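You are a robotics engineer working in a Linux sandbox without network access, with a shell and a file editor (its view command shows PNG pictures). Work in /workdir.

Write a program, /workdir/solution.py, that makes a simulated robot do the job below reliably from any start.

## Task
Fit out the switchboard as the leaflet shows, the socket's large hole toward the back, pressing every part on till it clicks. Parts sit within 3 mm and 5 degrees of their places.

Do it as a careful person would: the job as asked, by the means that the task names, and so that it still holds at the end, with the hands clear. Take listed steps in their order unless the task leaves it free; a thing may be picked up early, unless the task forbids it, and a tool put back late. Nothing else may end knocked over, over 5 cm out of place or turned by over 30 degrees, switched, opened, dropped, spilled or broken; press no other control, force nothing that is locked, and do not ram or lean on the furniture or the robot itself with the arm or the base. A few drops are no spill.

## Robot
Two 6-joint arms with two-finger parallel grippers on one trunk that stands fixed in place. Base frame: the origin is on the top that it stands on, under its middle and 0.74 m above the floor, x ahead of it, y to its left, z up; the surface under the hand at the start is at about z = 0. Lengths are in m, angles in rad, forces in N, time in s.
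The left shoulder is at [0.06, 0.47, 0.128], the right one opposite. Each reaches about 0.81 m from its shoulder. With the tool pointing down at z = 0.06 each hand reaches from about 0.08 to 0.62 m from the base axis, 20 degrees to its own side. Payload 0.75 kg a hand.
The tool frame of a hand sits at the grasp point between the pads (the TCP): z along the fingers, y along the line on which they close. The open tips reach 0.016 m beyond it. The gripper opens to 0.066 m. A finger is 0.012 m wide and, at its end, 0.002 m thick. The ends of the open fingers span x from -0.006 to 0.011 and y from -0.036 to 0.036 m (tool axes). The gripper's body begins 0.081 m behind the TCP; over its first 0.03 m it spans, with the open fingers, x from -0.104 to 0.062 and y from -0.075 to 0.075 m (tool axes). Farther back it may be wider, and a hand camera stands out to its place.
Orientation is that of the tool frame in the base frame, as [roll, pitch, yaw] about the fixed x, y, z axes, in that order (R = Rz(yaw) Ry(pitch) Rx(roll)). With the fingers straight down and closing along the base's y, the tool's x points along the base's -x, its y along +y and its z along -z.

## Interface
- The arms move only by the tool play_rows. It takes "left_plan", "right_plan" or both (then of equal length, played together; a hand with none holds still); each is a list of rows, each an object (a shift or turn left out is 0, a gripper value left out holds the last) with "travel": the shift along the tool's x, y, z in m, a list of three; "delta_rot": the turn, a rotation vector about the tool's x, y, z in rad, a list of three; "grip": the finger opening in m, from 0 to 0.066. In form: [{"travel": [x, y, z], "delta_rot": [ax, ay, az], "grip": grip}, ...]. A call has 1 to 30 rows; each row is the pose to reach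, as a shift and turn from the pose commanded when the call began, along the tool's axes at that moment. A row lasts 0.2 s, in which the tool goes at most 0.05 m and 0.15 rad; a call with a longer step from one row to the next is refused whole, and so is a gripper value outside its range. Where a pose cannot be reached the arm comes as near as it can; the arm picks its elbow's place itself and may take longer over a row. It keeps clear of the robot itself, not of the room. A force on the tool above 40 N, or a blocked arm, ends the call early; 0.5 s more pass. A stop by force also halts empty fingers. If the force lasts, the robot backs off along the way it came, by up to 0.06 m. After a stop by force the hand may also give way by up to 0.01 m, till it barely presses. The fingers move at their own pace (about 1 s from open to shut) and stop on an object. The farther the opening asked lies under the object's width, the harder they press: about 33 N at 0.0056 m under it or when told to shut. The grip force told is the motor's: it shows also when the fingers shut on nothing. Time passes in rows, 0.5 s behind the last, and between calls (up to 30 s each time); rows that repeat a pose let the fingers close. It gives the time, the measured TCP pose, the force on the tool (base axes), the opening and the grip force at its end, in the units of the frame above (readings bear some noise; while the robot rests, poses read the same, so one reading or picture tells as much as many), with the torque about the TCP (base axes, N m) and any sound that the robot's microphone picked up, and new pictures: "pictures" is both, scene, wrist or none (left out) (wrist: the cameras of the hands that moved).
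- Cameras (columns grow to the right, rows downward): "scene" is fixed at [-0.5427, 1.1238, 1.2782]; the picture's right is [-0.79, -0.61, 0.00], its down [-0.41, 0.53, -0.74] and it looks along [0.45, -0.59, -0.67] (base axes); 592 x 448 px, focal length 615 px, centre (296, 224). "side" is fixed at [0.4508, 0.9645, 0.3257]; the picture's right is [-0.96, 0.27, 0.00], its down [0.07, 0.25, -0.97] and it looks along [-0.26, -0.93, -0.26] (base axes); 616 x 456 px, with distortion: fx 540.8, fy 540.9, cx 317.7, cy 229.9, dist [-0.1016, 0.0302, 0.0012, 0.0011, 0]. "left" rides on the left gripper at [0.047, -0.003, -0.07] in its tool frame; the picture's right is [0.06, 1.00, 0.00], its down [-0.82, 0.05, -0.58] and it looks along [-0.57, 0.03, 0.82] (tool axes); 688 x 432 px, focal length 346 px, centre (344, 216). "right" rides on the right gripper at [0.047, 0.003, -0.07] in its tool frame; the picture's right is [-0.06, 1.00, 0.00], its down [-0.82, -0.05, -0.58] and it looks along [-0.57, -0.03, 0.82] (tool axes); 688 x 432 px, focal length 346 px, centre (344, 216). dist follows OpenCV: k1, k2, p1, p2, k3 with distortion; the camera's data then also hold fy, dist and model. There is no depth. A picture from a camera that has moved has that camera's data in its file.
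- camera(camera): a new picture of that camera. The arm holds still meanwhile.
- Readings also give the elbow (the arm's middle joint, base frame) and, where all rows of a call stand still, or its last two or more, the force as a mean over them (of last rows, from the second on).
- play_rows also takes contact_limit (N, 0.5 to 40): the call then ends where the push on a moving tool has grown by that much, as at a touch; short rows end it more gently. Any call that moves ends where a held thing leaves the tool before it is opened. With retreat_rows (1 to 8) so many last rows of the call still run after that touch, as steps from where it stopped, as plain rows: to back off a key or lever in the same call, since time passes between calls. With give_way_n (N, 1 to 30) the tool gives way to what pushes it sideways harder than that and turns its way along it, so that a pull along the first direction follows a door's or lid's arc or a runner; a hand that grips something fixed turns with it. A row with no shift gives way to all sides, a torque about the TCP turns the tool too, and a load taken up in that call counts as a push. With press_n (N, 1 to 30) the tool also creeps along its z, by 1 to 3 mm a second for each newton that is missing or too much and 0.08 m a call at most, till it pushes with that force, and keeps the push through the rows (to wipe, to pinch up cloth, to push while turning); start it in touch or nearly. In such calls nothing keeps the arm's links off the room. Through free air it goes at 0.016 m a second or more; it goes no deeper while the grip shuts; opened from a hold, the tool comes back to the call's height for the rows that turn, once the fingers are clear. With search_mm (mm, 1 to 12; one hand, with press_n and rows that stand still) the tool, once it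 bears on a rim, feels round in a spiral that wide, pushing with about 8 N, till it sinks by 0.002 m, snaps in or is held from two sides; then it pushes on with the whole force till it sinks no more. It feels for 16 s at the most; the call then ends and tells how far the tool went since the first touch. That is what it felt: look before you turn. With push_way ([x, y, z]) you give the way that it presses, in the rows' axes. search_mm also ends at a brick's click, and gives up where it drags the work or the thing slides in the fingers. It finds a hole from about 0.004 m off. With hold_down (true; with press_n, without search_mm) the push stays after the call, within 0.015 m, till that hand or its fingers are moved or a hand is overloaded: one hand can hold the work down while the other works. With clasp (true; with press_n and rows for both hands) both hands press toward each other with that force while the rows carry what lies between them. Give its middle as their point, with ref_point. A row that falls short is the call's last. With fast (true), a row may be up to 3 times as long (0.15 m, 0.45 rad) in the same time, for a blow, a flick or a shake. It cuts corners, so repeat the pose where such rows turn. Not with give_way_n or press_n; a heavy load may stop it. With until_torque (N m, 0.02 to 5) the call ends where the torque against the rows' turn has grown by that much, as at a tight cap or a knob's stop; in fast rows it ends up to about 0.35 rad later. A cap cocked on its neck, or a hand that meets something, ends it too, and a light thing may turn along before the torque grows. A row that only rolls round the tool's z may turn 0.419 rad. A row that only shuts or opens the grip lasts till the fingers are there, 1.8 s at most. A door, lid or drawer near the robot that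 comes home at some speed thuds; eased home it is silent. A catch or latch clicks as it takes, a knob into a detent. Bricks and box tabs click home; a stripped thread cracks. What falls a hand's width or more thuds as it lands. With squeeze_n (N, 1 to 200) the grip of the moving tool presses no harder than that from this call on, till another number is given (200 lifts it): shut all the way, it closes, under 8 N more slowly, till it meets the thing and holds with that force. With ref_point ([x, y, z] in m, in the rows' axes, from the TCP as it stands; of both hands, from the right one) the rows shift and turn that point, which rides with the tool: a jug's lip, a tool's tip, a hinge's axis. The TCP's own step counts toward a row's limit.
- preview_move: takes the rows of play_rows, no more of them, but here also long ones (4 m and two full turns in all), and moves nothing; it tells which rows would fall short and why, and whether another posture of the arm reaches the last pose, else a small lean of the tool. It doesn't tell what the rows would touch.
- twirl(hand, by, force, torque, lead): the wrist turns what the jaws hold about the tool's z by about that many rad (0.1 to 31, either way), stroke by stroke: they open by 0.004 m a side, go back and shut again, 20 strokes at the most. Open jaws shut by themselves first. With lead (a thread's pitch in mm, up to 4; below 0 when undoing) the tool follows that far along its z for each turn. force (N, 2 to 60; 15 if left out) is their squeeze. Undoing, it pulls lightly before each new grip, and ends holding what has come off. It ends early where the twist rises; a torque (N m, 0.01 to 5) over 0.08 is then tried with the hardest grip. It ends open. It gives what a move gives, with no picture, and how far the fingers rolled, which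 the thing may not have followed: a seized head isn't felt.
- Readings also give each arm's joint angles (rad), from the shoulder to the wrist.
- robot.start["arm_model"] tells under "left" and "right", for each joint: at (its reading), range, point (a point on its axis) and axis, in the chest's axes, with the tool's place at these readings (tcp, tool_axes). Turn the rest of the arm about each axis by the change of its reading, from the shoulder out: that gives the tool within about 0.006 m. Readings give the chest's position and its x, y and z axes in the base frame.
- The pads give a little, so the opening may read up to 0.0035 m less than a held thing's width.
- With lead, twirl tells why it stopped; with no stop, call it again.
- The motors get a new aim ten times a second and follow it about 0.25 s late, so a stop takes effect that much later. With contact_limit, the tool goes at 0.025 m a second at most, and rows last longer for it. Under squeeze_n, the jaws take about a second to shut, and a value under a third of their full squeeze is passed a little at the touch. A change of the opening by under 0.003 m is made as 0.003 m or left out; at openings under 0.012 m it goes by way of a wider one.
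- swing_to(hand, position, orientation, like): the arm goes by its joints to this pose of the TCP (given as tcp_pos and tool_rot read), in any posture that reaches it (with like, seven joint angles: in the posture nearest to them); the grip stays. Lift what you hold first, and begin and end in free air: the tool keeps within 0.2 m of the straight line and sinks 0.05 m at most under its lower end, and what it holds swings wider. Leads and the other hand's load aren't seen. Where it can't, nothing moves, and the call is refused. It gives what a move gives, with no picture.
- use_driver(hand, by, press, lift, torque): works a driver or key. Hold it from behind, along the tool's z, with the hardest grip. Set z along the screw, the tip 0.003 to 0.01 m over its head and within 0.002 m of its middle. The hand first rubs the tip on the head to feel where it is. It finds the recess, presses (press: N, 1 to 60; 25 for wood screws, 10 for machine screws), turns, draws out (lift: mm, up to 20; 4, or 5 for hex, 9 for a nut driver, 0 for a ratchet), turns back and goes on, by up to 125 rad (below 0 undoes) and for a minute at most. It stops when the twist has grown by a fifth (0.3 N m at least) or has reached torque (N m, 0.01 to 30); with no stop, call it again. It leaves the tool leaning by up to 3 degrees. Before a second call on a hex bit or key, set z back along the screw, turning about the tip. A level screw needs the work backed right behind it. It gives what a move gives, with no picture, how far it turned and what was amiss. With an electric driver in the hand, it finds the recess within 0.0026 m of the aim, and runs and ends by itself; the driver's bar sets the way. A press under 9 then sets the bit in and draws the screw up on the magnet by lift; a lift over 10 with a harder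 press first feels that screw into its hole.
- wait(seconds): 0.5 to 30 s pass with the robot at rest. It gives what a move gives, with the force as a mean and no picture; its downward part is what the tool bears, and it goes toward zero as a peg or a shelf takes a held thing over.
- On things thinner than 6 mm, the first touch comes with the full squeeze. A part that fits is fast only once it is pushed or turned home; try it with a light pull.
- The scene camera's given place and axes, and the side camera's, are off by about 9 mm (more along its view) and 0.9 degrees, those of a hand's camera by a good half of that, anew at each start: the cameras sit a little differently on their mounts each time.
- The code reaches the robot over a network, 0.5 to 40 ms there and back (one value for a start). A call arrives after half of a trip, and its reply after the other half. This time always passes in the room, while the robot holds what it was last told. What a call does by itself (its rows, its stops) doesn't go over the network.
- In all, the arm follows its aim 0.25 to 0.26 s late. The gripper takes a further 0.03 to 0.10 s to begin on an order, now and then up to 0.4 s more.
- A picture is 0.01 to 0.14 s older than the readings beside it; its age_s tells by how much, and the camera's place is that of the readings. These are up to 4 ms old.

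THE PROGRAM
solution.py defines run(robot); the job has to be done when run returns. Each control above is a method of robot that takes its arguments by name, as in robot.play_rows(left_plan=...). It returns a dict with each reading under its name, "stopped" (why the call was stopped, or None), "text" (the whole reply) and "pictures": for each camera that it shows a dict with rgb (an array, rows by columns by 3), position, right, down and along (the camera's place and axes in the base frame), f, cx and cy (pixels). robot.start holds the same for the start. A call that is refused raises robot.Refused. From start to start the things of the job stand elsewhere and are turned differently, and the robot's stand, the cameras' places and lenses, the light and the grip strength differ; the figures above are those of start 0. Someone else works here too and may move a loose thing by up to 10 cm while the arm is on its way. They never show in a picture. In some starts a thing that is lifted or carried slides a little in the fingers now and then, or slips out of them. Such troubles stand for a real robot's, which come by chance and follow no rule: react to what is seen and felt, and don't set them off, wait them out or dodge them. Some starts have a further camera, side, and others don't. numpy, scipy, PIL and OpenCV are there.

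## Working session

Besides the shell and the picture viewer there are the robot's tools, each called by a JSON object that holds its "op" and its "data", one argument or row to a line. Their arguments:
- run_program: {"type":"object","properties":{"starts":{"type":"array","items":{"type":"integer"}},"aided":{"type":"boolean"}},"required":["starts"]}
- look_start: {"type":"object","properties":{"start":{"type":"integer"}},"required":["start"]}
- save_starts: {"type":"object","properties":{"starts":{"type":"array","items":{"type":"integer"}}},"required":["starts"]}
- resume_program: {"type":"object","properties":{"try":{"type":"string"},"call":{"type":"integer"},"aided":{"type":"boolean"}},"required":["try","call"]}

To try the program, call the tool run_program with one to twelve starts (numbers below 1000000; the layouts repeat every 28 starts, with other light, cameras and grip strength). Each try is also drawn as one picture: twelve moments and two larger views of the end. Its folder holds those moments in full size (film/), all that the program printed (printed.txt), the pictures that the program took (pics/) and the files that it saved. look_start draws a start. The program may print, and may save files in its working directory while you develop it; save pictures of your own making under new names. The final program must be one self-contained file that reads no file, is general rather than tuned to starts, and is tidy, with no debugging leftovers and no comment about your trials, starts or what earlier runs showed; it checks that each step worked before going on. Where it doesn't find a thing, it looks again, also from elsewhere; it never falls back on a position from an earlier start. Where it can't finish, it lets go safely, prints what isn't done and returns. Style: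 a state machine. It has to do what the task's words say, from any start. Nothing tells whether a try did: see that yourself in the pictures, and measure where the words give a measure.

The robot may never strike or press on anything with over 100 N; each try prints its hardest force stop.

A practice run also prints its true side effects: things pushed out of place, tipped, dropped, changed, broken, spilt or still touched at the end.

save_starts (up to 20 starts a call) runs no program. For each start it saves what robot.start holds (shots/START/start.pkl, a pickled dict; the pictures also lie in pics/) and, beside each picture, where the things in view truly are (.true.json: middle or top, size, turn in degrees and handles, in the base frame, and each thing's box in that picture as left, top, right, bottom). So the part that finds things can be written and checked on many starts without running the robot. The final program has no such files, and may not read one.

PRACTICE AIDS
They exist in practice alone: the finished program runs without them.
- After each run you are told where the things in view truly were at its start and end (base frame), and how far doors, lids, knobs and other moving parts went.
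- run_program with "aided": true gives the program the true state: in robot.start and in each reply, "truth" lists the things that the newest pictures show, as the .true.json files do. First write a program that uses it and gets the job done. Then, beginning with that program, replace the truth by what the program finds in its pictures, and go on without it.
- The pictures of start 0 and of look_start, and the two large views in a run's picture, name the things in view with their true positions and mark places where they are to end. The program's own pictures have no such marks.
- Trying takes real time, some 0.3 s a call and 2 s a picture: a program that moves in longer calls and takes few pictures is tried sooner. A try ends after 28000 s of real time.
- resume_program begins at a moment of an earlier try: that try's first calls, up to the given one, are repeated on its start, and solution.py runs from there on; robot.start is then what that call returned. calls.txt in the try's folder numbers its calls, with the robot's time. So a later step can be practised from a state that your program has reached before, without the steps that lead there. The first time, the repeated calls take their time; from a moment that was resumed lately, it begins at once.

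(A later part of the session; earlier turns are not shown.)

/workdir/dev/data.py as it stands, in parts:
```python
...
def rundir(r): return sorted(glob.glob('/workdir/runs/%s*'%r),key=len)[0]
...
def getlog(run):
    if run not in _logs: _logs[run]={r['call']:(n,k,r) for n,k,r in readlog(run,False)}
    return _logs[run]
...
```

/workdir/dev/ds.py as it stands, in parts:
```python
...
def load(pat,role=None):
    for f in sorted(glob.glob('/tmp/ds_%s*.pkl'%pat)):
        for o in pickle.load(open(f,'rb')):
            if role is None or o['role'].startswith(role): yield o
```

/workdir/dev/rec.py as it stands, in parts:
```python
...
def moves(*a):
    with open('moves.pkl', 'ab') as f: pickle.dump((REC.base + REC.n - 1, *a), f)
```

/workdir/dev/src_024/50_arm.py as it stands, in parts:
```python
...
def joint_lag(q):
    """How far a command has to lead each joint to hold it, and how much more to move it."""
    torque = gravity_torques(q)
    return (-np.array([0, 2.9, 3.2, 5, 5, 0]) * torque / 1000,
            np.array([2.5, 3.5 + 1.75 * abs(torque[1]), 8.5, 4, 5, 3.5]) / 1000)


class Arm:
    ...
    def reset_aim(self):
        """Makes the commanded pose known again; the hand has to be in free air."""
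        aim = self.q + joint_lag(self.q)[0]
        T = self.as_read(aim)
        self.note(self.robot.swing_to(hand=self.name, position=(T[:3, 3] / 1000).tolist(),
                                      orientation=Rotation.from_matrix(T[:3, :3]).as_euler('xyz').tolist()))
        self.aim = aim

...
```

```bash
cd /workdir/dev; cat data.py; cat src/40_model.py; sed -n 440,475p ../runs/024_start10/calls.txt | cut -c1-200
```

```text
from lib import *
def campose(p): return pose(np.array(p['position'])*1e3,Rotation.from_matrix(np.array([p['right'],p['down'],p['along']]).T).as_matrix())
def toolpose(r,h): return pose(np.array(r[h+'_tcp_pos'])*1e3,Rotation.from_euler('xyz',r[h+'_tool_rot']).as_matrix())
def shoulder(st,h): return (np.array(st['arm_model'][h]['point'][1])+st['chest position'])*1e3
def boxtruth(st):
    b=[t for t in st['truth'] if t['name']=='switchboard box'][0]
    return pose(np.array(b['centre'])*1e3+(0,0,19),rot([0,0,np.radians(b['yaw'])]))
def views(sel=None):
    CAL=pickle.load(open('/tmp/cal.pkl','rb'));cur=None
    for (f,h),(sh,M,cast,e,S) in CAL.items():
        if f!=cur: log=pickle.load(open(f,'rb'));cur=f
        st=log[0][2];W=boxtruth(st);G=np.eye(4)
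        if S:
            B=true_tool(sh,S[0][0],e)@S[0][1];a=np.arctan2(*(W[:3,3]-sh)[1::-1])-np.arctan2(*(B[:3,3]-sh)[1::-1])
            e=e.copy();e[0]-=a
        for i,(n,k,r) in enumerate(log):
            if h not in r.get('pictures',{}) or i==0 or r[h+'_opening']<.06 or ('21' in f and i>54) or (sel and not sel(f,h,i)): continue
            tool=true_tool(sh,joints_for(sh,toolpose(r,h)),e);v=View(r['pictures'][h],tool@M,cast);cover_fingers(v,tool,r[h+'_opening']*1e3)
            v.tag=f'{f[12:-8]}{h[0]}{i}';v.truth=[t for t in r.get('truth',[]) if t['name'] in NAMES];v.box=W;v.tool=tool;v.cal=bool(S)
            yield v
def mkview(o):
    v=View(dict(rgb=o['rgb'],f=345.9,cx=344,cy=216),o['cam'],o['cast']);v.blind=o['blind'].astype(np.uint8);return v
def crop(v,S,T,txt='',n=250):
    u=v.pixels(carry(T,S.corners));c=(u.min(0)+u.max(0))/2;k=n/(np.ptp(u,axis=0).max()*1.2)
    M=np.array([[k,0,n/2-k*c[0]],[0,k,n/2-k*c[1]]]);im=cv2.warpAffine((255*(v.rgb[:,:,::-1]/255)**.75).astype(np.uint8),M,(n,n),flags=cv2.INTER_CUBIC)
    P=edge_spots(S,T,v,4/k)[0]
    for q in v.pixels(P)@M[:,:2].T+M[:,2]: cv2.circle(im,tuple(q.round().astype(int)),0,(255,0,255),-1)
    cv2.putText(im,txt,(2,12),0,.42,(0,255,255));return im
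def rundir(r): return sorted(glob.glob('/workdir/runs/%s*'%r),key=len)[0]
def readlog(f,pics=True):
    out=[]
    with open(f if f.endswith('.pkl') else rundir(f)+'/log.pkl','rb') as h:
        while True:
            try: n,k,r=pickle.load(h)
            except (EOFError,pickle.UnpicklingError): return out
            if pics:
                for p in r.get('pictures',{}).values(): p['rgb']=cv2.imdecode(p['rgb'],1)
            out.append((n,k,r))

def state(run,call):
    """The latest checkpoint at or before a call."""
    d=rundir(run);fs=sorted(glob.glob(d+'/states/*.pkl'),key=lambda f:(int(os.path.basename(f).split('_')[0]),os.path.getmtime(f)))
    return pickle.load(open([f for f in fs if int(os.path.basename(f).split('_')[0])<=call][-1],'rb'))
_logs={}
def getlog(run):
    if run not in _logs: _logs[run]={r['call']:(n,k,r) for n,k,r in readlog(run,False)}
    return _logs[run]
def reading(run,call):
    L=getlog(run)
    while 'left_tcp_pos' not in L[call][2]: call-=1
    return L[call][2]
def getview(run,call,after=True):
    n,k,r=getlog(run)[call];h=k['camera'];s=state(run,call);a=Arm.__new__(Arm);vars(a).update(s['arms'][h=='right']);a.note(reading(run,call))
    p=dict(r['pictures'][h]);p['rgb']=cv2.imdecode(p['rgb'],1);a.picture=lambda:p;v=a.view();v.arm=a;v.s=s;v.truth=r.get('truth');return v
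# ---------------------------------------------------------------- the arm's geometry

LINKS = ((-Z, (0, 0, 0)), (Y, (60, 0, 300)), (Y, (0, 0, 300)), (-Z, (0, 0, 0)), (Y, (0, 0, 0)), (-Z, (0, 0, 200)))
WIDE = 66.0   # the gripper's full opening
TIP = 16.8    # how far the fingertips reach beyond the TCP
# Three edges of a finger in the tool frame, y counted from the finger's inner face, and their outward side.
FINGER_EDGES = (((6.03, -0.11, 16.84), (-1.6, -0.17, 16.77), (0, -1, 1)),
                ((8.32, 2.18, 16.0), (15.56, 17.92, -20.0), (1, 0, 1)),
                ((-1.6, -0.17, 16.77), (-22.38, 5.67, -40.0), (0, -1, 0)))
GRIP_MOTOR = np.array([-106.0, 0, -122])   # its far end, in the tool frame
HAND_BODY = np.vstack([lattice((*low, 12), (*high, 12), pitch) for low, high, pitch in (
    ((-24, -75, -105), (24, 75, -60), 25), ((-106, -28, -150), (-20, 28, -95), 30),
    ((20, -25, -110), (64, 25, -72), 25), ((-35, -35, -230), (35, 35, -140), 45))])


def link_frames(shoulder, q):
    """The frames of the six joints and of the tool."""
    frames, T = [], pose(shoulder)
    for (axis, link), angle in zip(LINKS, q):
        frames.append(T @ turn(axis * angle))
        T = frames[-1] @ pose(link)
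    return frames + [T]


def joints_for(shoulder, T):
    """The joint angles, elbow up, for a tool pose; None if it is out of reach."""
    x, y, z = (T[:3, 3] - 200 * T[:3, 2] - shoulder).tolist()
    out, upper, bend = math.hypot(x, y), math.hypot(60, 300), math.atan2(60, 300)
    cosine = (upper ** 2 + out ** 2 + z ** 2 - 300 ** 2) / (2 * upper * math.hypot(out, z))
    if abs(cosine) > 1:
        return None
    way, lean = math.atan2(y, x), math.atan2(out, z) - math.acos(cosine)
    fore = math.atan2(out - upper * math.sin(lean), z - upper * math.cos(lean))
    a, b, c, d = math.cos(way), math.sin(way), math.cos(fore), math.sin(fore)
    R = np.dot(((a * c, b * c, -d), (-b, a, 0), (a * d, b * d, c)), T[:3, :3]).tolist()
    return np.array([-way, lean - bend, fore - lean + bend, -math.atan2(R[1][2], R[0][2]),
                     math.acos(min(max(R[2][2], -1), 1)), -math.atan2(R[2][1], -R[2][0])])


def gravity_torques(q):
    """Roughly what the arm's own weight puts on each joint, in N m."""
    frames = link_frames((0, 0, 0), q)
    at = np.array([T[:3, 3] for T in frames]) / 1000
    masses = (((at[1] + at[2]) / 2, 0.8, 2), ((at[2] + at[4]) / 2, 0.7, 3), (0.55 * at[4] + 0.45 * at[6], 0.7, 6))
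    axes = np.array([T[:3, :3] @ axis for T, (axis, _) in zip(frames, LINKS)])
    return sum(9.81 * kg * (np.cross(Z, centre - at[:6]) * axes).sum(1) * (np.arange(6) < joints)
               for centre, kg, joints in masses)


def finger_edges(opening):
    return [(np.array(a) * (1, side, 1) + Y * side * opening / 2, np.array(b) * (1, side, 1) + Y * side * opening / 2,
             np.array(out) * (1, side, 1)) for side in (-1, 1) for a, b, out in FINGER_EDGES]


def cover_fingers(view, tool, opening):
    finger = ((8.5, 0, 17), (-2, -0.3, 17), (-26, 6.5, -50), (8.5, 3, 17), (15.6, 18, -20), (0, 40, -40))
    behind = ((15.6, 18, -20), (-26, 6.5, -50), (15.6, 120, -20), (-26, 120, -50))
    for side, outline in itertools.product((-1, 1), (finger, behind)):
        view.cover(carry(tool, np.array(outline) * (1, side, 1) + Y * side * opening / 2))


def find_mount(pictures, openings, mount, cast):
    """The camera's true pose on the hand, told by where the pictures show the fingers."""
    views = [View(picture, np.eye(4), cast) for picture in pictures]
    fingers, tool = Shape(), inv(mount)
    for a, b, out in finger_edges(np.mean(openings)):
        a, b = carry(tool, np.array([a, b]))
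        fingers.lines.append((a, b, unit(-a), tool[:3, :3] @ out, 0.0, 'black', True))
    points, normals, _ = edge_spots(fingers, np.eye(4), views[0], 12)
    shifts = np.array(list(itertools.product(np.arange(-15, 15.1), np.arange(-15, 15.1), range(-24, 25, 3))))
    pixels = views[0].pixels(points + shifts[:, None])
    light = np.log(np.mean([cv2.blur(view.rgb.max(2), (3, 3)) for view in views], axis=0) + 12)
    inside, outside = (ndimage.map_coordinates(light, (pixels + k * normals).T[::-1], order=0, mode='nearest')
                       for k in (-4, 4))
    T = pose(shifts[np.clip(outside - inside, -1, 0.8).sum(0).argmax()])
    T, met = fit_edges(fingers, T, views, (5, 5, 5, 0.6, 0.6, 0.6), 8)
    return mount @ inv(T), met


USUAL_ERRORS = np.array([0, 0, 0, 0, 0, 0, 0.3, 2.5, 4]) / 1000


def misreading(q, errors):
    """How far the joints truly are from their readings: errors[:6], and a sag of errors[6:] per N m."""
    return errors[:6] + np.r_[0, errors[6:9], errors[8], 0] * gravity_torques(q)


def true_tool(shoulder, q, errors):
    return link_frames(shoulder, q + misreading(q, errors))[-1]


def find_joint_errors(shoulders, sightings):
    """Each arm's errors under which all sightings (arm's number, joint angles, box in the tool frame)
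    show one level box. Gives them with the worst disagreement left; above 3 it is not to be trusted."""
    spread = np.array([20, 10, 15, 50, 30, 40, 1, 2, 2]) / 1000

    def misses(x):
        box, errors = pose((x[0], x[1], BOX_HEIGHT), rot(Z * x[2])), x[3:].reshape(-1, 9)
        seen = np.array([gap(box, true_tool(shoulders[k], q, errors[k]) @ T) for k, q, T in sightings])
        return np.r_[(seen * (1, 1, 1, 150, 150, 150)).ravel() / 0.4, ((errors - USUAL_ERRORS) / spread).ravel()]

    k, q, T = sightings[0]
    first = true_tool(shoulders[k], q, USUAL_ERRORS) @ T
    fit = least_squares(misses, np.r_[first[:2, 3], heading(first), np.tile(USUAL_ERRORS, len(shoulders))], x_scale='jac')
    return fit.x[3:].reshape(-1, 9), abs(fit.fun).max() / 2


@cache
def hand_points(opening):
    """Points all over the hand, in the tool frame; a fourth column holds the margin that each needs."""
    points = []
    for z in (TIP, 12, 6, -2, -10, -20, -32, -45):
        back, front, thick, margin = (np.interp(z, (-45, -20, TIP), values) for values in
                                      ((-24, -15, -1.6), (24, 15.6, 7.5), (28, 18, 2.4), (8, 4, 0)))
        for x, y in lattice((back, opening / 2), (front, opening / 2 + thick), 12):
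            points += [(x, y, z, margin), (x, -y, z, margin)]
    return np.vstack([points, HAND_BODY])


440 775.8 s camera
441 777.6 s play_rows
442 778.9 s play_rows
443 779.8 s play_rows
444 780.9 s play_rows
445 782.2 s play_rows
446 783.5 s play_rows
447 790.1 s play_rows
448 792.8 s play_rows
449 792.8 s camera
450 796.5 s play_rows
451 796.5 s camera
452 797.7 s play_rows
453 798.8 s play_rows
454 800.1 s play_rows
455 801.0 s play_rows
456 802.0 s play_rows
457 803.6 s play_rows
458 805.5 s play_rows
459 805.5 s camera
460 811.0 s play_rows
461 811.0 s camera
462 812.9 s play_rows
463 813.0 s camera
464 814.7 s play_rows
465 816.0 s play_rows
466 816.9 s play_rows
467 818.0 s play_rows
468 819.3 s play_rows
469 820.4 s play_rows
470 821.3 s play_rows
471 822.8 s play_rows
472 824.5 s play_rows
473 825.9 s play_rows
474 827.0 s play_rows
475 827.0 s camera
```

```bash
cd /workdir/dev; cat > q40.py <<'E'
from data import *
import sys
def mv(run):
    out=[]
    with open(rundir(run)+'/moves.pkl','rb') as h:
        while True:
            try: out.append(pickle.load(h))
            except EOFError: return out
if __name__=='__main__':
    np.set_printoptions(suppress=True,linewidth=200,precision=0)
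    a,b=int(sys.argv[2]),int(sys.argv[3]);L=getlog(sys.argv[1])
    for c,name,q0,aim0,path,aims,q in mv(sys.argv[1]):
        if a<=c<=b: print(c,name[0],len(path),'err',(q-path[-1])*1e3,'lead',(aims[-1]-q-joint_lag(q)[0])*1e3,'q',q*57.3,L[c][2][name+'_wrist_force'],L[c][2]['text'][:0])
E
python3 q40.py 024_start10 290 400
```

```text
292 r 37 err [-1.  3.  2.  2. -7. -4.] lead [-2.  6.  7.  2.  2.  0.] q [ -65.    6.  131.   23.   87. -163.] [-0.7, 0.3, 1.2] 
295 r 39 err [-0. -5.  5.  2. -5.  2.] lead [ 3. -2.  3.  2.  0.  2.] q [-33. -18. 141.   8.  73.  11.] [3.0, 2.1, -0.2] 
297 r 2 err [-4. -7.  4.  2.  1. -9.] lead [ 7. 13.  5.  2. -6.  5.] q [-33. -17. 144.   8.  69.  10.] [1.1, 1.0, 2.7] 
298 r 2 err [-6. -1.  3.  1.  1. -7.] lead [11.  7.  5.  0. -6. 12.] q [-33. -15. 145.   9.  67.  10.] [1.6, 1.1, 1.6] 
299 r 3 err [-1. -0.  0.  2.  3. -2.] lead [ 6.  7.  8.  1. -8.  9.] q [-32. -13. 147.   9.  63.  10.] [-0.5, 0.9, 2.7] 
301 r 6 err [ 0.  5. -7. -5.  1.  4.] lead [ -3. -12.  -1.   1.   4.  -1.] q [-33. -18. 140.   8.  75.  11.] [0.2, -0.6, -4.5] 
304 r 30 err [ 0.  6. -6. -2. -2. -3.] lead [-3.  9. -2. -2. -3. -1.] q [ -55.   25.   80.   -6.   64. -141.] [-3.2, -5.4, 0.0] 
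306 r 3 err [-1.  7. -9.  5.  3. -4.] lead [  3. -21.  17.  -9.  -8.   8.] q [ -55.   25.   85.   -8.   58. -138.] [4.8, 8.0, -0.9] 
308 r 2 err [-1. -3. -0. -4.  4.  2.] lead [  3. -18.  17.  -4. -11.   5.] q [ -55.   25.   86.   -9.   57. -138.] [4.9, 6.7, -0.9] 
309 r 3 err [-0. -0.  8. 10. -1. -1.] lead [ 3. 15.  9. -6. -5.  6.] q [ -55.   25.   87.   -8.   56. -138.] [-0.3, -0.2, 1.3] 
310 r 2 err [ 2. -0. -5. -5.  8.  1.] lead [ -0. -14.  -4.  -1.  -3.  -4.] q [ -54.   24.   85.   -9.   59. -138.] [-0.1, 1.0, -5.0] 
311 r 3 err [ 1.  5. -5.  7.  1. -7.] lead [-2. 10. 13. -4. -6. 10.] q [ -54.   25.   86.   -8.   57. -139.] [0.4, 0.4, 1.7] 
312 r 2 err [ 1. -2.  5.  3. -6. -1.] lead [-3. 10.  8. -7. -1.  8.] q [ -54.   25.   87.   -9.   56. -138.] [0.9, 0.9, 1.5] 
313 r 2 err [ -2.   7. -10.  -2.   2.   1.] lead [  1. -21.   1.  -6.   3.  -4.] q [ -55.   25.   85.   -9.   58. -138.] [0.4, -0.1, -5.0] 
314 r 2 err [ 0. -1. -4. -4. -4.  5.] lead [  2. -19.  12.  -2.  -1.  -1.] q [ -54.   25.   86.   -9.   57. -138.] [4.7, 6.2, -0.9] 
315 r 3 err [ 1.  2.  4.  2. -3.  1.] lead [ 2. 12.  8.  2. -2. -1.] q [ -54.   25.   87.   -9.   56. -138.] [1.2, 0.4, 1.4] 
316 r 4 err [ 2.  5. -3. -3.  1.  2.] lead [ 1. 10. 11. -1. -6.  2.] q [ -54.   26.   87.   -9.   55. -137.] [-0.3, 0.3, 1.8] 
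317 r 3 err [ 0.  4. -1. -0. -2.  7.] lead [-3. 11. 12. -1. -3. -3.] q [ -54.   27.   88.   -9.   54. -137.] [0.9, 1.7, 1.5] 
318 r 1 err [ 1.  4. -6.  1.  7.  1.] lead [-3. 10. -3.  3. -2. -4.] q [ -55.   27.   86.   -7.   56. -139.] [-4.2, -5.9, -0.2] 
326 r 3 err [-0.  2. -7. -4.  6. 11.] lead [ -1. -17.  -2.   8.  -1. -14.] q [ -55.   26.   84.   -8.   58. -138.] [0.4, 1.2, -3.6] 
327 r 3 err [ 1. -5.  5.  9. -6. -5.] lead [ -2.  -9. -13.  -1.  11.   1.] q [ -55.   24.   82.   -7.   63. -140.] [0.3, 1.4, -3.8] 
331 r 33 err [-7. -1.  4.  1.  0. -8.] lead [ 9. -7.  4.  3.  4. 12.] q [-10. -14. 104.   4.  92.  -9.] [4.5, 1.3, 2.1] 
332 l 15 err [-1. 12. -8.  4. -3.  4.] lead [ 4. -2. 16. -6. -2. -7.] q [ 43.   0. 117.   4.  75.  -1.] [1.6, -0.9, 3.2] 
334 l 9 err [ -1.   9. -12.   5.   3.   8.] lead [  3. -18.  21.  -1.  -8. -12.] q [ 44.  -7. 126.   5.  62. -46.] [4.4, -3.6, 0.3] 
336 l 2 err [ 0. 10. -8.  6.  4.  1.] lead [-3. -1. 17. -2. -9. -4.] q [ 44.  -5. 129.   5.  58. -47.] [1.0, -0.9, 2.0] 
337 l 2 err [-1.  9. -7.  4.  1. -2.] lead [-2.  0. 15. -8. -6. -2.] q [ 44.  -4. 129.   5.  55. -47.] [0.0, -1.2, 3.5] 
338 l 3 err [-2. 10. -9. -2.  1. -3.] lead [-1. -1. 18. -5. -6.  0.] q [ 44.  -2. 131.   5.  52. -47.] [0.6, -0.4, 2.6] 
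339 l 1 err [ 2.  9. -1.  8. -1.  9.] lead [  0. -18.  17.  -4.  -5.  -5.] q [ 44.  -2. 131.   6.  52. -47.] [3.6, -3.4, -1.3] 
340 l 1 err [ 1. -1.  1.  0.  3.  1.] lead [ -4. -17.  15.  -5.   1.  -6.] q [ 44.  -2. 131.   5.  52. -47.] [3.8, -3.6, -2.7] 
342 l 6 err [-3.  7. -8. -0.  2.  9.] lead [ -0. -15.  -0.  -4.   3.  -7.] q [ 44.  -8. 126.   5.  63. -46.] [0.3, 0.0, -4.3] 
344 l 20 err [ -5.   7. -10.   5.   2.   3.] lead [ 8.  7.  1. -1. -7.  0.] q [ 63.  22.  82.   5.  76. -28.] [-2.3, 5.7, -1.1] 
346 l 3 err [-2.  7. -9.  4.  1. -0.] lead [ 7.  7. 18. -7. -6. -2.] q [ 63.  23.  85.   5.  72. -28.] [0.2, -0.3, 2.6] 
348 l 2 err [ -1.   4. -15.  -0.   7.   0.] lead [  6. -18.  23.  -7. -12.  -1.] q [ 63.  23.  85.   5.  72. -28.] [2.9, -4.3, 0.2] 
349 l 3 err [-1.  6. -7.  2. -1. -2.] lead [ 6.  8. 16. -9. -4.  1.] q [ 63.  23.  86.   5.  70. -28.] [0.9, -1.2, 1.2] 
350 l 2 err [-1.  4. -9. -3.  5.  1.] lead [  6. -18.   1.  -5.  -0.   2.] q [ 63.  23.  85.   5.  72. -28.] [0.3, -0.8, -3.8] 
351 l 3 err [ -0.   8. -13.   8.   6.   2.] lead [  5.   6.  21.  -4. -11.  -6.] q [ 63.  23.  85.   5.  72. -28.] [1.5, -1.0, 2.0] 
352 l 2 err [ -1.   2. -11.  -1.   7.  -2.] lead [  6. -16.  20.  -4. -12.  -3.] q [ 63.  23.  86.   5.  71. -28.] [0.8, -2.8, -2.4] 
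353 l 1 err [-1.  2. -9.  2.  3. -2.] lead [  5. -18.   0.  -6.   2.   5.] q [ 63.  23.  85.   5.  72. -28.] [0.1, -0.1, -4.0] 
354 l 3 err [ -1.  12. -15.   1.   1.   4.] lead [ 5.  1. 24. -7. -6.  1.] q [ 63.  24.  85.   5.  71. -28.] [0.9, 0.1, 2.0] 
355 l 2 err [  0.   6. -15.  -1.   3.   1.] lead [  4. -20.  23.  -5.  -8.  -4.] q [ 63.  24.  85.   5.  71. -28.] [3.4, -7.3, -0.1] 
356 l 6 err [ -2.   3. -23.   6.  11.  -6.] lead [  7.  11.  32.  -2. -16.   3.] q [ 63.  24.  86.   5.  70. -28.] [-0.7, 3.6, 12.6] 
357 l 3 err [ -0.   8. -22.   5.  16.  -1.] lead [  5. -21.  14.  -6. -11.   4.] q [ 63.  24.  84.   6.  72. -28.] [-0.4, 0.7, -3.5] 
358 l 2 err [ -4.  11. -18.   3.  17.  -5.] lead [  9. -25.  27.  -9. -12.   9.] q [ 63.  23.  84.   5.  73. -28.] [1.4, -3.0, -1.9] 
360 l 3 err [ -2.   0. -18.   0.   6.   2.] lead [  7. -24.  26.  -8. -11.   5.] q [ 63.  23.  85.   5.  72. -28.] [4.2, -6.8, -0.2] 
361 l 4 err [-1.  7. -8. -2.  2.  3.] lead [ 6.  7. 17. -6. -7. -6.] q [ 63.  24.  86.   5.  71. -28.] [0.1, -1.4, 1.4] 
362 l 2 err [ -1.   9. -16.   9.  10.  -5.] lead [  6. -23.   8.  -5.  -5.  -0.] q [ 63.  23.  84.   5.  73. -28.] [0.3, -1.2, -3.9] 
363 l 3 err [ -1.   4. -26.   6.  15.  -1.] lead [  5. -27.  35. -11. -20.   4.] q [ 63.  23.  84.   5.  72. -28.] [3.7, -7.0, 0.1] 
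364 l 4 err [ -1.  -4. -16.   3.   5.   0.] lead [  6. -24.  25. -11. -10.   3.] q [ 63.  23.  85.   5.  71. -28.] [3.9, -7.8, -0.4] 
365 l 1 err [ -2.   2. -22.   4.  14.  -2.] lead [  5. -26.  14. -12.  -9.   5.] q [ 63.  23.  84.   5.  73. -28.] [0.2, -0.4, -3.0] 
366 l 4 err [ -1.  12. -17.   1.   7.  -0.] lead [  6.   2.  25.  -9. -12.   5.] q [ 63.  24.  85.   5.  72. -28.] [0.6, -0.7, 1.9] 
367 l 2 err [ -1.   6. -15.  -1.   6.   6.] lead [  6. -20.  23.  -7. -11.  -1.] q [ 63.  24.  85.   5.  71. -27.] [3.2, -5.8, -0.9] 
368 l 6 err [ -3.   2. -25.   1.  16.  -6.] lead [  8.  12.  33.  -9. -21.   3.] q [ 63.  24.  86.   5.  70. -28.] [1.0, -0.7, 15.2] 
369 l 3 err [  1.   8. -19.  -5.  10.   2.] lead [  4. -22.  11.  -3.  -5.   1.] q [ 63.  24.  84.   5.  72. -28.] [1.1, 0.7, -3.7] 
370 l 2 err [ -3.  15. -21.   9.  10.   2.] lead [  6. -29.  30.  -5.  -5.   2.] q [ 63.  23.  84.   5.  73. -28.] [3.5, -7.7, -1.1] 
372 l 2 err [  1.  -3. -15.  -1.   4.  -0.] lead [  4. -25.  24.  -5.  -9.   1.] q [ 63.  23.  85.   5.  72. -27.] [2.9, -5.9, -1.6] 
373 l 4 err [  1.  13. -11.  -2.   2.   0.] lead [ 4.  1. 19. -4. -7.  1.] q [ 63.  24.  85.   5.  71. -27.] [-1.6, 3.3, -0.2] 
374 l 2 err [  0.   9. -15.   2.   8.   1.] lead [  5. -23.   6.   2.  -3.  -0.] q [ 63.  23.  84.   5.  73. -27.] [-0.2, -2.0, -2.4] 
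375 l 2 err [  0.   3. -14.   1.   4.  -1.] lead [  5. -25.  23.  -5.  -9.   2.] q [ 63.  23.  85.   5.  72. -28.] [4.0, -7.5, -0.4] 
376 l 3 err [ 1.  7. -7.  1. -2.  2.] lead [ 4.  6. 15. -7. -3.  1.] q [ 63.  24.  86.   5.  71. -27.] [0.7, -1.0, 2.4] 
377 l 2 err [  1.  14. -21.  -3.  11.   4.] lead [  4. -28.  13.  -4.  -6.  -7.] q [ 63.  24.  84.   4.  73. -27.] [-0.1, -0.4, -4.4] 
378 l 2 err [  1.  -3. -11.   6.  -2.   2.] lead [  4. -25.  20.  -2.  -3.  -9.] q [ 63.  23.  85.   5.  72. -27.] [3.8, -6.7, -1.2] 
379 l 4 err [  1.  11. -13.   3.   5.  -6.] lead [  4.   3.  22.  -7. -10.  -1.] q [ 63.  24.  85.   5.  71. -28.] [-0.1, -0.3, 2.2] 
380 l 5 err [  1.   4. -25.  -1.  19.   4.] lead [  4.   0.  33.  -5. -24.  -2.] q [ 63.  24.  86.   5.  71. -27.] [1.2, -2.0, 8.3] 
381 l 3 err [ -0.   8. -24.  -1.  15.  -1.] lead [  4. -21.  16.  -4. -10.  -0.] q [ 63.  24.  83.   5.  73. -27.] [-1.4, 2.2, -3.5] 
382 l 2 err [ -6.  11. -15.   7.  -1.  -0.] lead [  4. -24.  24.  -3.  -9.  -3.] q [ 63.  23.  84.   5.  72. -27.] [4.4, -8.8, 0.5] 
384 l 3 err [ -6.  -4. -11.   5.  -0.  -4.] lead [ 10. -20.  20.  -9.  -8.   1.] q [ 63.  23.  85.   5.  72. -28.] [4.5, -6.5, -0.3] 
385 l 4 err [ -3.  13. -14.   1.  -1.  -2.] lead [ 8.  1. 23. -9. -8.  5.] q [ 63.  24.  85.   5.  71. -28.] [0.6, -0.3, 2.5] 
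386 l 2 err [ -4.  14. -22.  -1.   9.   2.] lead [  9. -28.  14.  -7.  -4.   3.] q [ 63.  23.  84.   5.  73. -27.] [0.3, 0.2, -4.2] 
387 l 3 err [ -2.  -3. -15.  -5.   6.   2.] lead [  6. -25.  24.  -3. -11.  -5.] q [ 63.  23.  85.   4.  72. -27.] [4.1, -8.1, -0.7] 
388 l 4 err [  1.  13. -18.   8.   5.   3.] lead [  4.   1.  26.  -4. -10.  -7.] q [ 63.  24.  85.   5.  71. -27.] [-1.0, 2.8, 0.1] 
389 l 2 err [ 1. 17. -5.  4. 17. -0.] lead [  4. -31.  23.  -8. -13.  -7.] q [ 63.  24.  85.   5.  74. -28.] [1.5, 0.0, -4.1] 
390 l 2 err [  2.   0. -13.  -1.   9.  -5.] lead [  3. -28.  30.  -7. -14.  -2.] q [ 63.  23.  85.   5.  72. -28.] [4.2, -8.5, -1.0] 
391 l 3 err [ -5.  16. -12.  -1.   8.   3.] lead [  2.  -2.  20.  -7. -13.   0.] q [ 63.  24.  86.   5.  71. -27.] [-2.1, 2.4, 0.6] 
392 l 3 err [ -5.   2. -20.   0.   9.   4.] lead [  8. -16.  28.   4. -14.  -6.] q [ 63.  24.  86.   5.  70. -27.] [3.6, -5.4, 3.4] 
393 l 3 err [ -1.   9. -16.   9.   3.  -8.] lead [  6. -24.   7.  -5.   2.   2.] q [ 63.  24.  84.   5.  72. -28.] [-0.6, -1.0, -4.4] 
394 l 2 err [ -3.   8. -11.   3.   7.   1.] lead [  8. -22.  19.  -8.  -2.   3.] q [ 63.  23.  85.   5.  73. -27.] [3.1, -5.4, -2.4] 
396 l 2 err [ -2.   1. -13.  -3.   1.  -1.] lead [  7. -23.  22.  -5.  -6.  -3.] q [ 63.  23.  85.   5.  72. -28.] [4.0, -7.7, -0.9] 
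397 l 3 err [ -2.  13. -14.   8.   7.  -3.] lead [  6.   1.  23.  -5. -12.  -0.] q [ 63.  24.  86.   5.  71. -28.] [0.6, 1.1, 1.4] 
398 l 2 err [ -2.  15. -22.   4.  13.  -4.] lead [  7. -29.  13.  -9.  -8.   8.] q [ 63.  23.  84.   5.  73. -28.] [-0.6, -1.1, -4.3] 
399 l 2 err [ -3.   1. -20.   0.  11.   2.] lead [  8. -29.  29.  -8. -16.   5.] q [ 63.  23.  85.   5.  72. -27.] [4.0, -8.7, -1.6] 
400 l 4 err [-2.  8. -8. -2. -1. -5.] lead [ 7.  6. 16. -5. -4.  2.] q [ 63.  24.  86.   5.  71. -28.] [0.6, -2.4, 1.4] 
```

```bash
cd /workdir/dev; cat > q41.py <<'E'
from q40 import *
np.set_printoptions(suppress=True,linewidth=200,precision=0)
for d in sorted(glob.glob('/workdir/runs/%s*'%sys.argv[1])):
    run=d[14:];L=getlog(run);M=mv(run)
    sw=[(c,k['hand']) for c,(n,k,r) in L.items() if n=='swing_to']
    for h in ('left','right'):
        cuts=[c for c,x in sw if x==h]+[9999]
        out=[]
        for a,b in zip(cuts,cuts[1:]):
            e=np.array([(q-path[-1])*1e3 for c,name,q0,aim0,path,aims,q in M if name==h and a<c<b and abs(L[c][2][name+'_wrist_force'][2])<5])
            if len(e)>12:
                n=max(1,len(e)//60)
                out.append('%d: '%a+' '.join(str(np.median(x,0)[:5].round().astype(int)).replace('  ',' ') for x in np.array_split(e,n)))
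        print(run[9:],h[0],' | '.join(out))
E
python3 q41.py 024
```

```text
10 l 1: [ 0 1 -1 0 1] | 96: [ 0 4 -4 1 2] [ -1  8 -15  1  6] [ -2  6 -15  3  6] [ -2  8 -21  1  9] | 571: [ 0 1 -1 0 0]
10 r 7: [ 0 1 -2 1 -1] | 167: [ 0 1 -1 1 0] [ 0 -1 3 1 -2]
12 l 1: [ 0 0 2 0 -2]
12 r 8: [ 0 1 -1 0 0] [ 0 2 -2 0 0] [ 0 2 -3 0 1]
13 l 45: [ 1 -2 2 1 -1] | 126: [ 0 1 0 0 -2] [ 0 2 -1 0 -2]
13 r 51: [ 0 2 0 0 -1] [ 0 2 -1 0 -1]
14 l 1: [ 0 1 0 0 -1] [ 0 -1 2 0 -1]
14 r 7: [ 0 1 -1 0 -1] [ 0 -1 1 0 -1]
15 l 1: [ 1 2 -1 -1 0] | 94: [ 0 1 -1 0 0] [ 0 0 -1 0 0]
15 r 7: [ 0 2 -1 0 -1] [ 0 2 0 -1 -2]
19 l 1: [ 0 1 0 0 -1] | 324: [ 0 1 -2 0 0] | 359: [ 0 1 -1 0 0]
19 r 7: [ 0 0 0 0 -2] [ 0 -1 3 0 -5]
21 l 1: [ 0 2 -4 1 2] | 118: [0 0 0 0 0] [ 0 0 -1 0 0]
21 r 7: [ 0 2 1 1 -2] [-1 3 1 1 -2] [ 0 2 0 0 -1]
25 l 1: [ 0 2 -1 1 -1] [ 0 2 -1 0 -2]
25 r 7: [ 0 3 -3 0 0] [ 0 4 -7 1 2]
27 l 1: [0 0 0 0 0] [ 0 0 2 0 -1]
27 r 7: [ 0 1 -1 1 0] | 176: [ 0 2 -1 0 0]
4 l 1: [ 0 2 -1 0 -1] | 456: [ 0 1 -1 0 -1]
4 r 7: [0 0 0 0 0] [ 0 1 -2 0 1]
```

```bash
cd /workdir/dev; python3 q40.py 024_start10 85 290 | grep " l " | cut -c1-150; grep -n "^\[9[0-9]\]\|^\[8[5-9]\]" ../runs/024_start10/notes.txt | cut -c1-200
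```

```text
85 l 14 err [ 1.  0. -0. -4.  5. -0.] lead [-2. 11. -8. -0.  0. -3.] q [ 76.   6. 110.   4.  76.  -2.] [-1.4, 5.7, -0.9] 
88 l 33 err [ 7.  5. -0.  1.  2.  9.] lead [-5.  6.  9. -5. -7. -5.] q [102.   7. 125. -38.  68. -54.] [0.2, -1.3, 2.5] 
90 l 7 err [-2. -2.  2.  2.  1.  4.] lead [ -2.  -8. -10.   2.   4.  -8.] q [102.   1. 121. -35.  75. -60.] [-0.4, 0.2, -4.4] 
93 l 31 err [ 1. -7.  8.  2. -1.  7.] lead [-3. 18.  1.  2. -4. -4.] q [ 76.   5. 110.   4.  76.  -1.] [-0.3, -0.9, 2.2] 
95 l 7 err [-2. -1. -2.  2.  4. -2.] lead [ -1. -10.  -7.   0.   1.  -2.] q [ 75.   2. 104.   4.  85.  -1.] [-0.5, 0.2, -2.2] 
97 l 6 err [-0.  1.  2. -3. -1.  1.] lead [  3.  11. -10.  -1.   6.  -4.] q [77. 12. 91.  2. 99. -6.] [-1.0, 5.4, -1.8] 
99 l 21 err [ 1. -2.  2.  1. -5. -3.] lead [-3. -8.  7.  3.  0.  6.] q [ 59.  -6. 113.  24.  79.  75.] [3.3, -5.3, 1.2] 
102 l 33 err [ 2. -5.  3. -3. -1.  5.] lead [ 0. -4.  5. -1. -4. -8.] q [ 85.  -7. 112.  -9.  76. -92.] [-0.4, -2.6, 0.6] 
104 l 18 err [ 2.  3.  1. -0. -2.  6.] lead [ 1.  6.  8.  4. -3. -3.] q [ 91.  -3. 121.   4.  72.   0.] [-0.7, -0.3, 2.7] 
106 l 18 err [ 1.  5.  0.  1. -4. -1.] lead [ 1.  5.  8. -5. -1. -3.] q [118.   7. 125. -30.  75. -43.] [-0.2, -0.4, 1.6] 
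108 l 2 err [-1.  6.  2. -3. -2.  1.] lead [ 1.  4.  7. -3. -3.  2.] q [118.   9. 127. -31.  71. -41.] [-0.1, -0.7, 2.2] 
109 l 2 err [-1.  5.  4. -5. -7.  5.] lead [ 1.  5.  4.  1.  2. -2.] q [118.  10. 127. -31.  70. -40.] [-0.6, -1.4, 1.9] 
110 l 3 err [ -1.   1.   6.  -4. -10.   2.] lead [ 1. 10.  3. -0.  5.  1.] q [118.  13. 128. -32.  67. -38.] [0.2, -1.0, 1.4] 
112 l 5 err [ 2. -4. -1.  2.  6. -5.] lead [-3. -6. -8.  2. -1.  1.] q [118.   5. 125. -30.  76. -44.] [-0.1, 0.2, -4.9] 
115 l 56 err [-3.  1.  1.  7. -3. -1.] lead [  0.  11.   8. -11.  -2.   4.] q [ 91.  12. 116. -44.  65. 118.] [-0.9, -0.4, 2.4] 
117 l 3 err [-2. -1.  6.  1. -5. -1.] lead [ 4. 13.  2. -5.  0.  4.] q [ 91.  17. 118. -47.  61. 124.] [-0.5, -0.9, 1.4] 
118 l 3 err [ 1. -8.  0. -9.  2. -6.] lead [ 2. 20.  2.  5. -7.  9.] q [ 91.  18. 118. -48.  60. 125.] [-0.4, 4.5, 9.1] 
121 l 3 err [ 1.  5. -4. -1.  2.  6.] lead [ -1. -16.  -4.   5.   3.  -9.] q [ 91.  16. 117. -47.  63. 122.] [0.6, -0.3, -3.9] 
122 l 3 err [-1.  4. -4. -2.  1.  5.] lead [  0. -15.  -4.   6.   4.  -8.] q [ 91.  12. 115. -45.  66. 118.] [1.1, 0.4, -3.5] 
124 l 30 err [-1.  0. -1. -1.  3. -1.] lead [-1. 12. -8.  5.  1. -2.] q [69. 13. 98.  4. 77.  1.] [-3.2, 5.4, -0.1] 
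126 l 12 err [-1. -2.  1. -3. -3. -1.] lead [  4. -10.   7.  -0.  -2.   4.] q [ 69.  10. 106.   4.  65.  69.] [1.6, -4.3, -0.9] 
128 l 2 err [ 2.  2. -2.  0.  2.  1.] lead [ 1. 10. 11.  4. -7. -4.] q [ 69.  12. 108.   4.  62.  69.] [0.6, -1.2, 2.5] 
129 l 2 err [ 2. -2.  1. -0. -0. -1.] lead [-5. 13. 10.  4. -5. -3.] q [ 69.  13. 109.   4.  60.  68.] [0.9, -2.2, 2.1] 
130 l 3 err [-4.  2. -3.  3.  3. -5.] lead [-0. 10. 12.  1. -8.  1.] q [ 69.  14. 110.   4.  57.  68.] [0.2, -1.0, 2.3] 
132 l 6 err [ 0. -2. -2.  1.  2.  7.] lead [  1. -10.  -6.  -1.   3.  -2.] q [ 69.  10. 105.   5.  66.  68.] [0.0, -0.2, -4.2] 
134 l 18 err [-3.  1.  1.  4.  1. -1.] lead [ 1. 14. -9. -0.  4.  4.] q [ 54.  27.  74.   5.  79. 144.] [-3.6, 5.6, -1.8] 
136 l 3 err [ 2.  4. -6. -4.  5.  5.] lead [  1.  10.  15.   0. -10.  -1.] q [ 54.  28.  77.   4.  76. 144.] [0.7, -1.9, 3.0] 
138 l 2 err [ 1.  4.  1.  3. -4.  1.] lead [ 1. 11. 13.  1. -6. -5.] q [ 54.  28.  77.   5.  75. 144.] [-0.3, -0.2, 1.2] 
139 l 1 err [ 1. -1.  8. -5. -4. -1.] lead [-3. 11.  6.  1. -2. -4.] q [ 54.  28.  78.   4.  74. 144.] [-0.6, 1.9, 0.6] 
140 l 2 err [ 0. -3.  4.  4. -4. -1.] lead [ -3. -11. -12.  -0.   9.   4.] q [ 54.  28.  77.   5.  76. 144.] [-0.5, 0.1, -4.3] 
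141 l 2 err [-0. -2.  9. -4. -7.  3.] lead [-2. 16. -0.  0.  2.  1.] q [ 54.  28.  78.   4.  75. 144.] [0.3, -0.2, 2.6] 
142 l 2 err [ 0. -0.  1. -0. -4.  3.] lead [-3. 16. -1.  4. -1. -7.] q [ 54.  29.  78.   4.  74. 144.] [-1.0, 1.2, 2.2] 
143 l 5 err [-1.  3. -5.  1.  4.  1.] lead [-2. 13. 14.  3. -9. -7.] q [ 54.  29.  78.   5.  73. 144.] [-0.8, 1.6, 5.3] 
151 l 3 err [-1.  3. -9.  1.  7.  2.] lead [  0. -18.   1.   1.  -2.  -4.] q [ 54.  29.  77.   4.  75. 144.] [1.1, -0.4, -3.2] 
152 l 3 err [-0. -4.  5. -0. -2. -3.] lead [  0. -11. -14.   2.   7.  -1.] q [ 54.  27.  74.   4.  79. 144.] [0.0, -1.8, -3.3] 
156 l 30 err [ 1.  1. -0. -1.  1.  4.] lead [-3. -9.  9. -3.  4. -7.] q [  7. -15. 104.   4.  92.   7.] [5.2, -0.2, 0.7] 
207 l 16 err [-2. 12. -1.  3. -1. -1.] lead [ 4. -1.  9. -5. -4. -2.] q [ 52.   9. 106.   4.  78.  -2.] [-0.5, 2.8, 0.0] 
209 l 8 err [ -1.  14. -19.   1.  10.   0.] lead [  5. -24.  28.  -5. -15.  -4.] q [ 52.   2. 116.   4.  64. -38.] [4.5, -5.0, 0.0] 
211 l 2 err [ -1.  11. -14.   1.   3.  -6.] lead [ 6. -1. 22. -7. -8.  2.] q [ 52.   4. 118.   4.  60. -38.] [1.3, -1.4, 2.4] 
212 l 2 err [ -1.  13. -13.   2.   5.  -3.] lead [  5.  -2.  22.  -8. -10.   6.] q [ 52.   5. 118.   4.  58. -38.] [0.3, -1.2, 3.0] 
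213 l 1 err [-1. 12. -2.  1. -7.  4.] lead [  5. -22.  19.  -9.  -3.   2.] q [ 52.   5. 119.   4.  57. -38.] [3.9, -5.1, -1.1] 
214 l 3 err [  0.  16. -17.  -1.   9.   1.] lead [  4.  -5.  26.  -6. -14.  -4.] q [ 52.   7. 119.   4.  55. -38.] [0.3, -1.0, 2.9] 
215 l 1 err [  1.  11. -11.  -1.  -1.   0.] lead [  3. -22.  20.  -6.  -9.  -4.] q [ 52.   7. 120.   4.  55. -38.] [2.8, -4.8, -1.3] 
216 l 1 err [ 3.  1. -4.  6. -1. -0.] lead [  1. -23.  21.  -2.  -9.  -3.] q [ 52.   6. 120.   4.  55. -38.] [3.5, -5.4, -1.6] 
217 l 1 err [-4.  0. -3.  6. -3. -8.] lead [  2. -22.  20. -10.  -7.   4.] q [ 52.   6. 120.   4.  54. -38.] [3.3, -4.6, 0.0] 
219 l 6 err [-1.  6. -8. -2.  4. 11.] lead [  3. -17.  -0.  -6.   1.  -5.] q [ 52.   2. 115.   4.  64. -38.] [0.1, -0.7, -3.7] 
221 l 21 err [ -1.  21. -29.  10.   3.   4.] lead [ 4. -5. 21. -6. -8. -0.] q [ 57.  38.  55.   5.  87. -33.] [-5.5, 9.1, -1.0] 
223 l 3 err [ -4.  13. -12.   6.  -0.  -2.] lead [  8.   3.  21. -10.  -5.   6.] q [ 57.  40.  57.   4.  85. -33.] [1.1, -1.3, 2.5] 
225 l 1 err [ -0.  12. -25.  -1.  11.  10.] lead [  5. -28.  34.  -7. -16.  -4.] q [ 58.  40.  57.   4.  85. -32.] [2.8, -4.9, -0.2] 
226 l 3 err [  0.  -0. -16.  -1.   3.   6.] lead [  4. -28.  25.  -7.  -7. -10.] q [ 58.  39.  58.   4.  84. -32.] [7.1, -10.1, -0.9] 
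227 l 1 err [ -1.  -0. -19.   9.   5.  -1.] lead [  5. -28.  10.  -5.  -0.  -6.] q [ 58.  39.  57.   4.  86. -33.] [0.4, -0.4, -3.9] 
228 l 4 err [ -0.  10. -15.   3.   4.  -3.] lead [ 5.  6. 23. -9. -9. -4.] q [ 58.  40.  58.   4.  85. -33.] [1.4, -0.9, 2.6] 
229 l 2 err [ -0.   6. -11.  -2.   2.   6.] lead [  5. -22.  19.  -6.  -7.  -2.] q [ 58.  40.  59.   3.  84. -32.] [6.3, -9.9, 0.4] 
230 l 2 err [ -0.   1. -10.   3.   4.   3.] lead [  4. -23.   2.   1.   1.  -7.] q [ 58.  39.  58.   4.  86. -32.] [1.9, 0.8, -3.6] 
231 l 3 err [  1.  18. -21.   2.   5.  -6.] lead [  3.  -1.  30.  -5. -10.  -0.] q [ 58.  40.  58.   4.  85. -33.] [-1.8, 1.8, -0.1] 
232 l 2 err [ -2.  18. -27.   2.  13.  -3.] lead [  6. -34.  36.  -7. -18.   7.] q [ 58.  40.  58.   4.  84. -33.] [6.1, -10.9, 0.1] 
233 l 5 err [ -2.  -4. -15.   4.   1.   7.] lead [  6. -29.  24. -10.  -6.  -0.] q [ 58.  39.  60.   4.  82. -32.] [6.2, -9.5, 0.2] 
234 l 3 err [ -0.   4. -26.  -2.  12.   2.] lead [  5. -33.  18.  -6.  -7.  -2.] q [ 58.  39.  57.   4.  84. -32.] [0.4, -0.4, -3.9] 
235 l 2 err [ -2.  -4. -16.  -0.   5.   4.] lead [  7. -28.  25.  -5.   0.  -7.] q [ 58.  38.  58.   4.  85. -32.] [6.6, -9.3, 0.0] 
237 l 5 err [ -1.  18. -19.  -2.   4.  -5.] lead [ 5. -2. 27. -4. -9. -2.] q [ 58.  40.  58.   4.  84. -33.] [-2.0, 3.7, 0.8] 
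238 l 2 err [ -1.   9. -13.   6.   1.   4.] lead [  6. -25.  22.  -2.  -6.  -0.] q [ 58.  39.  59.   4.  84. -32.] [6.9, -9.7, -0.1] 
239 l 2 err [ -0.  14. -27.  -0.  14.   2.] lead [  5. -30.  19.  -4.  -9.  -5.] q [ 58.  39.  57.   4.  86. -32.] [0.9, -0.4, -2.6] 
240 l 3 err [  1.  -0. -22.  -0.  11.  -0.] lead [  4. -30.  31.  -4. -16.  -5.] q [ 58.  39.  58.   4.  85. -32.] [6.9, -10.3, 0.1] 
241 l 5 err [  1.  16. -18.   1.   3.  -2.] lead [ 4. -1. 27. -5. -8. -3.] q [ 58.  40.  59.   4.  84. -33.] [1.2, -3.3, 1.4] 
242 l 2 err [  2.  20. -38.   1.  16.   2.] lead [  3. -36.  29.  -5. -11.   2.] q [ 58.  40.  56.   4.  86. -32.] [1.1, -3.1, -2.3] 
243 l 3 err [-1. -0.  2.  3. -9. -0.] lead [ -1. -16.   6.  -8.   4.  -3.] q [ 58.  39.  59.   4.  84. -32.] [5.2, -9.4, -0.2] 
244 l 2 err [-1.  8. -3.  1. -7. -0.] lead [ 3.  8. 11. -9.  2. -3.] q [ 58.  39.  60.   4.  83. -32.] [0.2, -0.8, 2.5] 
245 l 3 err [ -0.   7. -11.   0.   3.  -1.] lead [  3. -23.  19.  -7.  -8.  -3.] q [ 58.  40.  60.   4.  82. -32.] [5.0, -8.2, 0.1] 
246 l 3 err [ 0. -1. -3. -1.  3. -1.] lead [ 2. 17. 20. -6. -8. -3.] q [ 58.  40.  61.   4.  81. -32.] [-0.7, 0.5, 7.3] 
247 l 2 err [ -2.   6. -15.   5.  15.  -5.] lead [ -1. -22.  24.  -1. -20.   2.] q [ 57.  39.  62.   5.  80. -33.] [2.9, -4.9, 2.8] 
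253 l 3 err [  0.  11. -26.   0.  15.   1.] lead [  4. -27.  17.  -5. -10.  -1.] q [ 57.  39.  58.   5.  84. -33.] [1.1, -0.8, -4.0] 
254 l 3 err [ -0.   2. -23.  -1.  10.   0.] lead [  5. -29.  15.  -4.  -5.   3.] q [ 57.  39.  52.   5.  89. -33.] [0.2, -0.1, -3.7] 
258 l 31 err [ 4.  6. -2. -1.  1.  8.] lead [ -6. -15.  11.  -2.   4.  -5.] q [  7. -14. 104.   4.  92.   7.] [5.2, -0.9, 2.8] 
48:[86]    examine knob t93 4647 0.50; knob t97 6807 0.75; main t84 67275 0.90;
49:[86]    close main [131.6 158.9  11.5] tilt 84 share 0.67 met 0.90 | true main [-5.6  0.1 -0.5] t84 y1
50:[86]    plan cost 19.8 (here 2.2, direct inf)
51:[86] == PICK 0 main left t=0 wall=259
52:[89]    second look [ 0.2 -0.4  0.   0.   0.1  0. ] 0.02
53:[89] TROUBLE the main does not lie as it seemed to
54:[89] == RECOVER 0 main left t=0 wall=270
55:[91] == CHOOSE 0 main left t=217 wall=272
56:[91] == INSPECT 0 main left t=217 wall=272
57:[94]    examine
58:[94]    nothing None
59:[94] TROUBLE the main is not where it was seen
60:[94] == RECOVER 0 main left t=0 wall=278
61:[96] == SEARCH 0 main left t=228 wall=280
```

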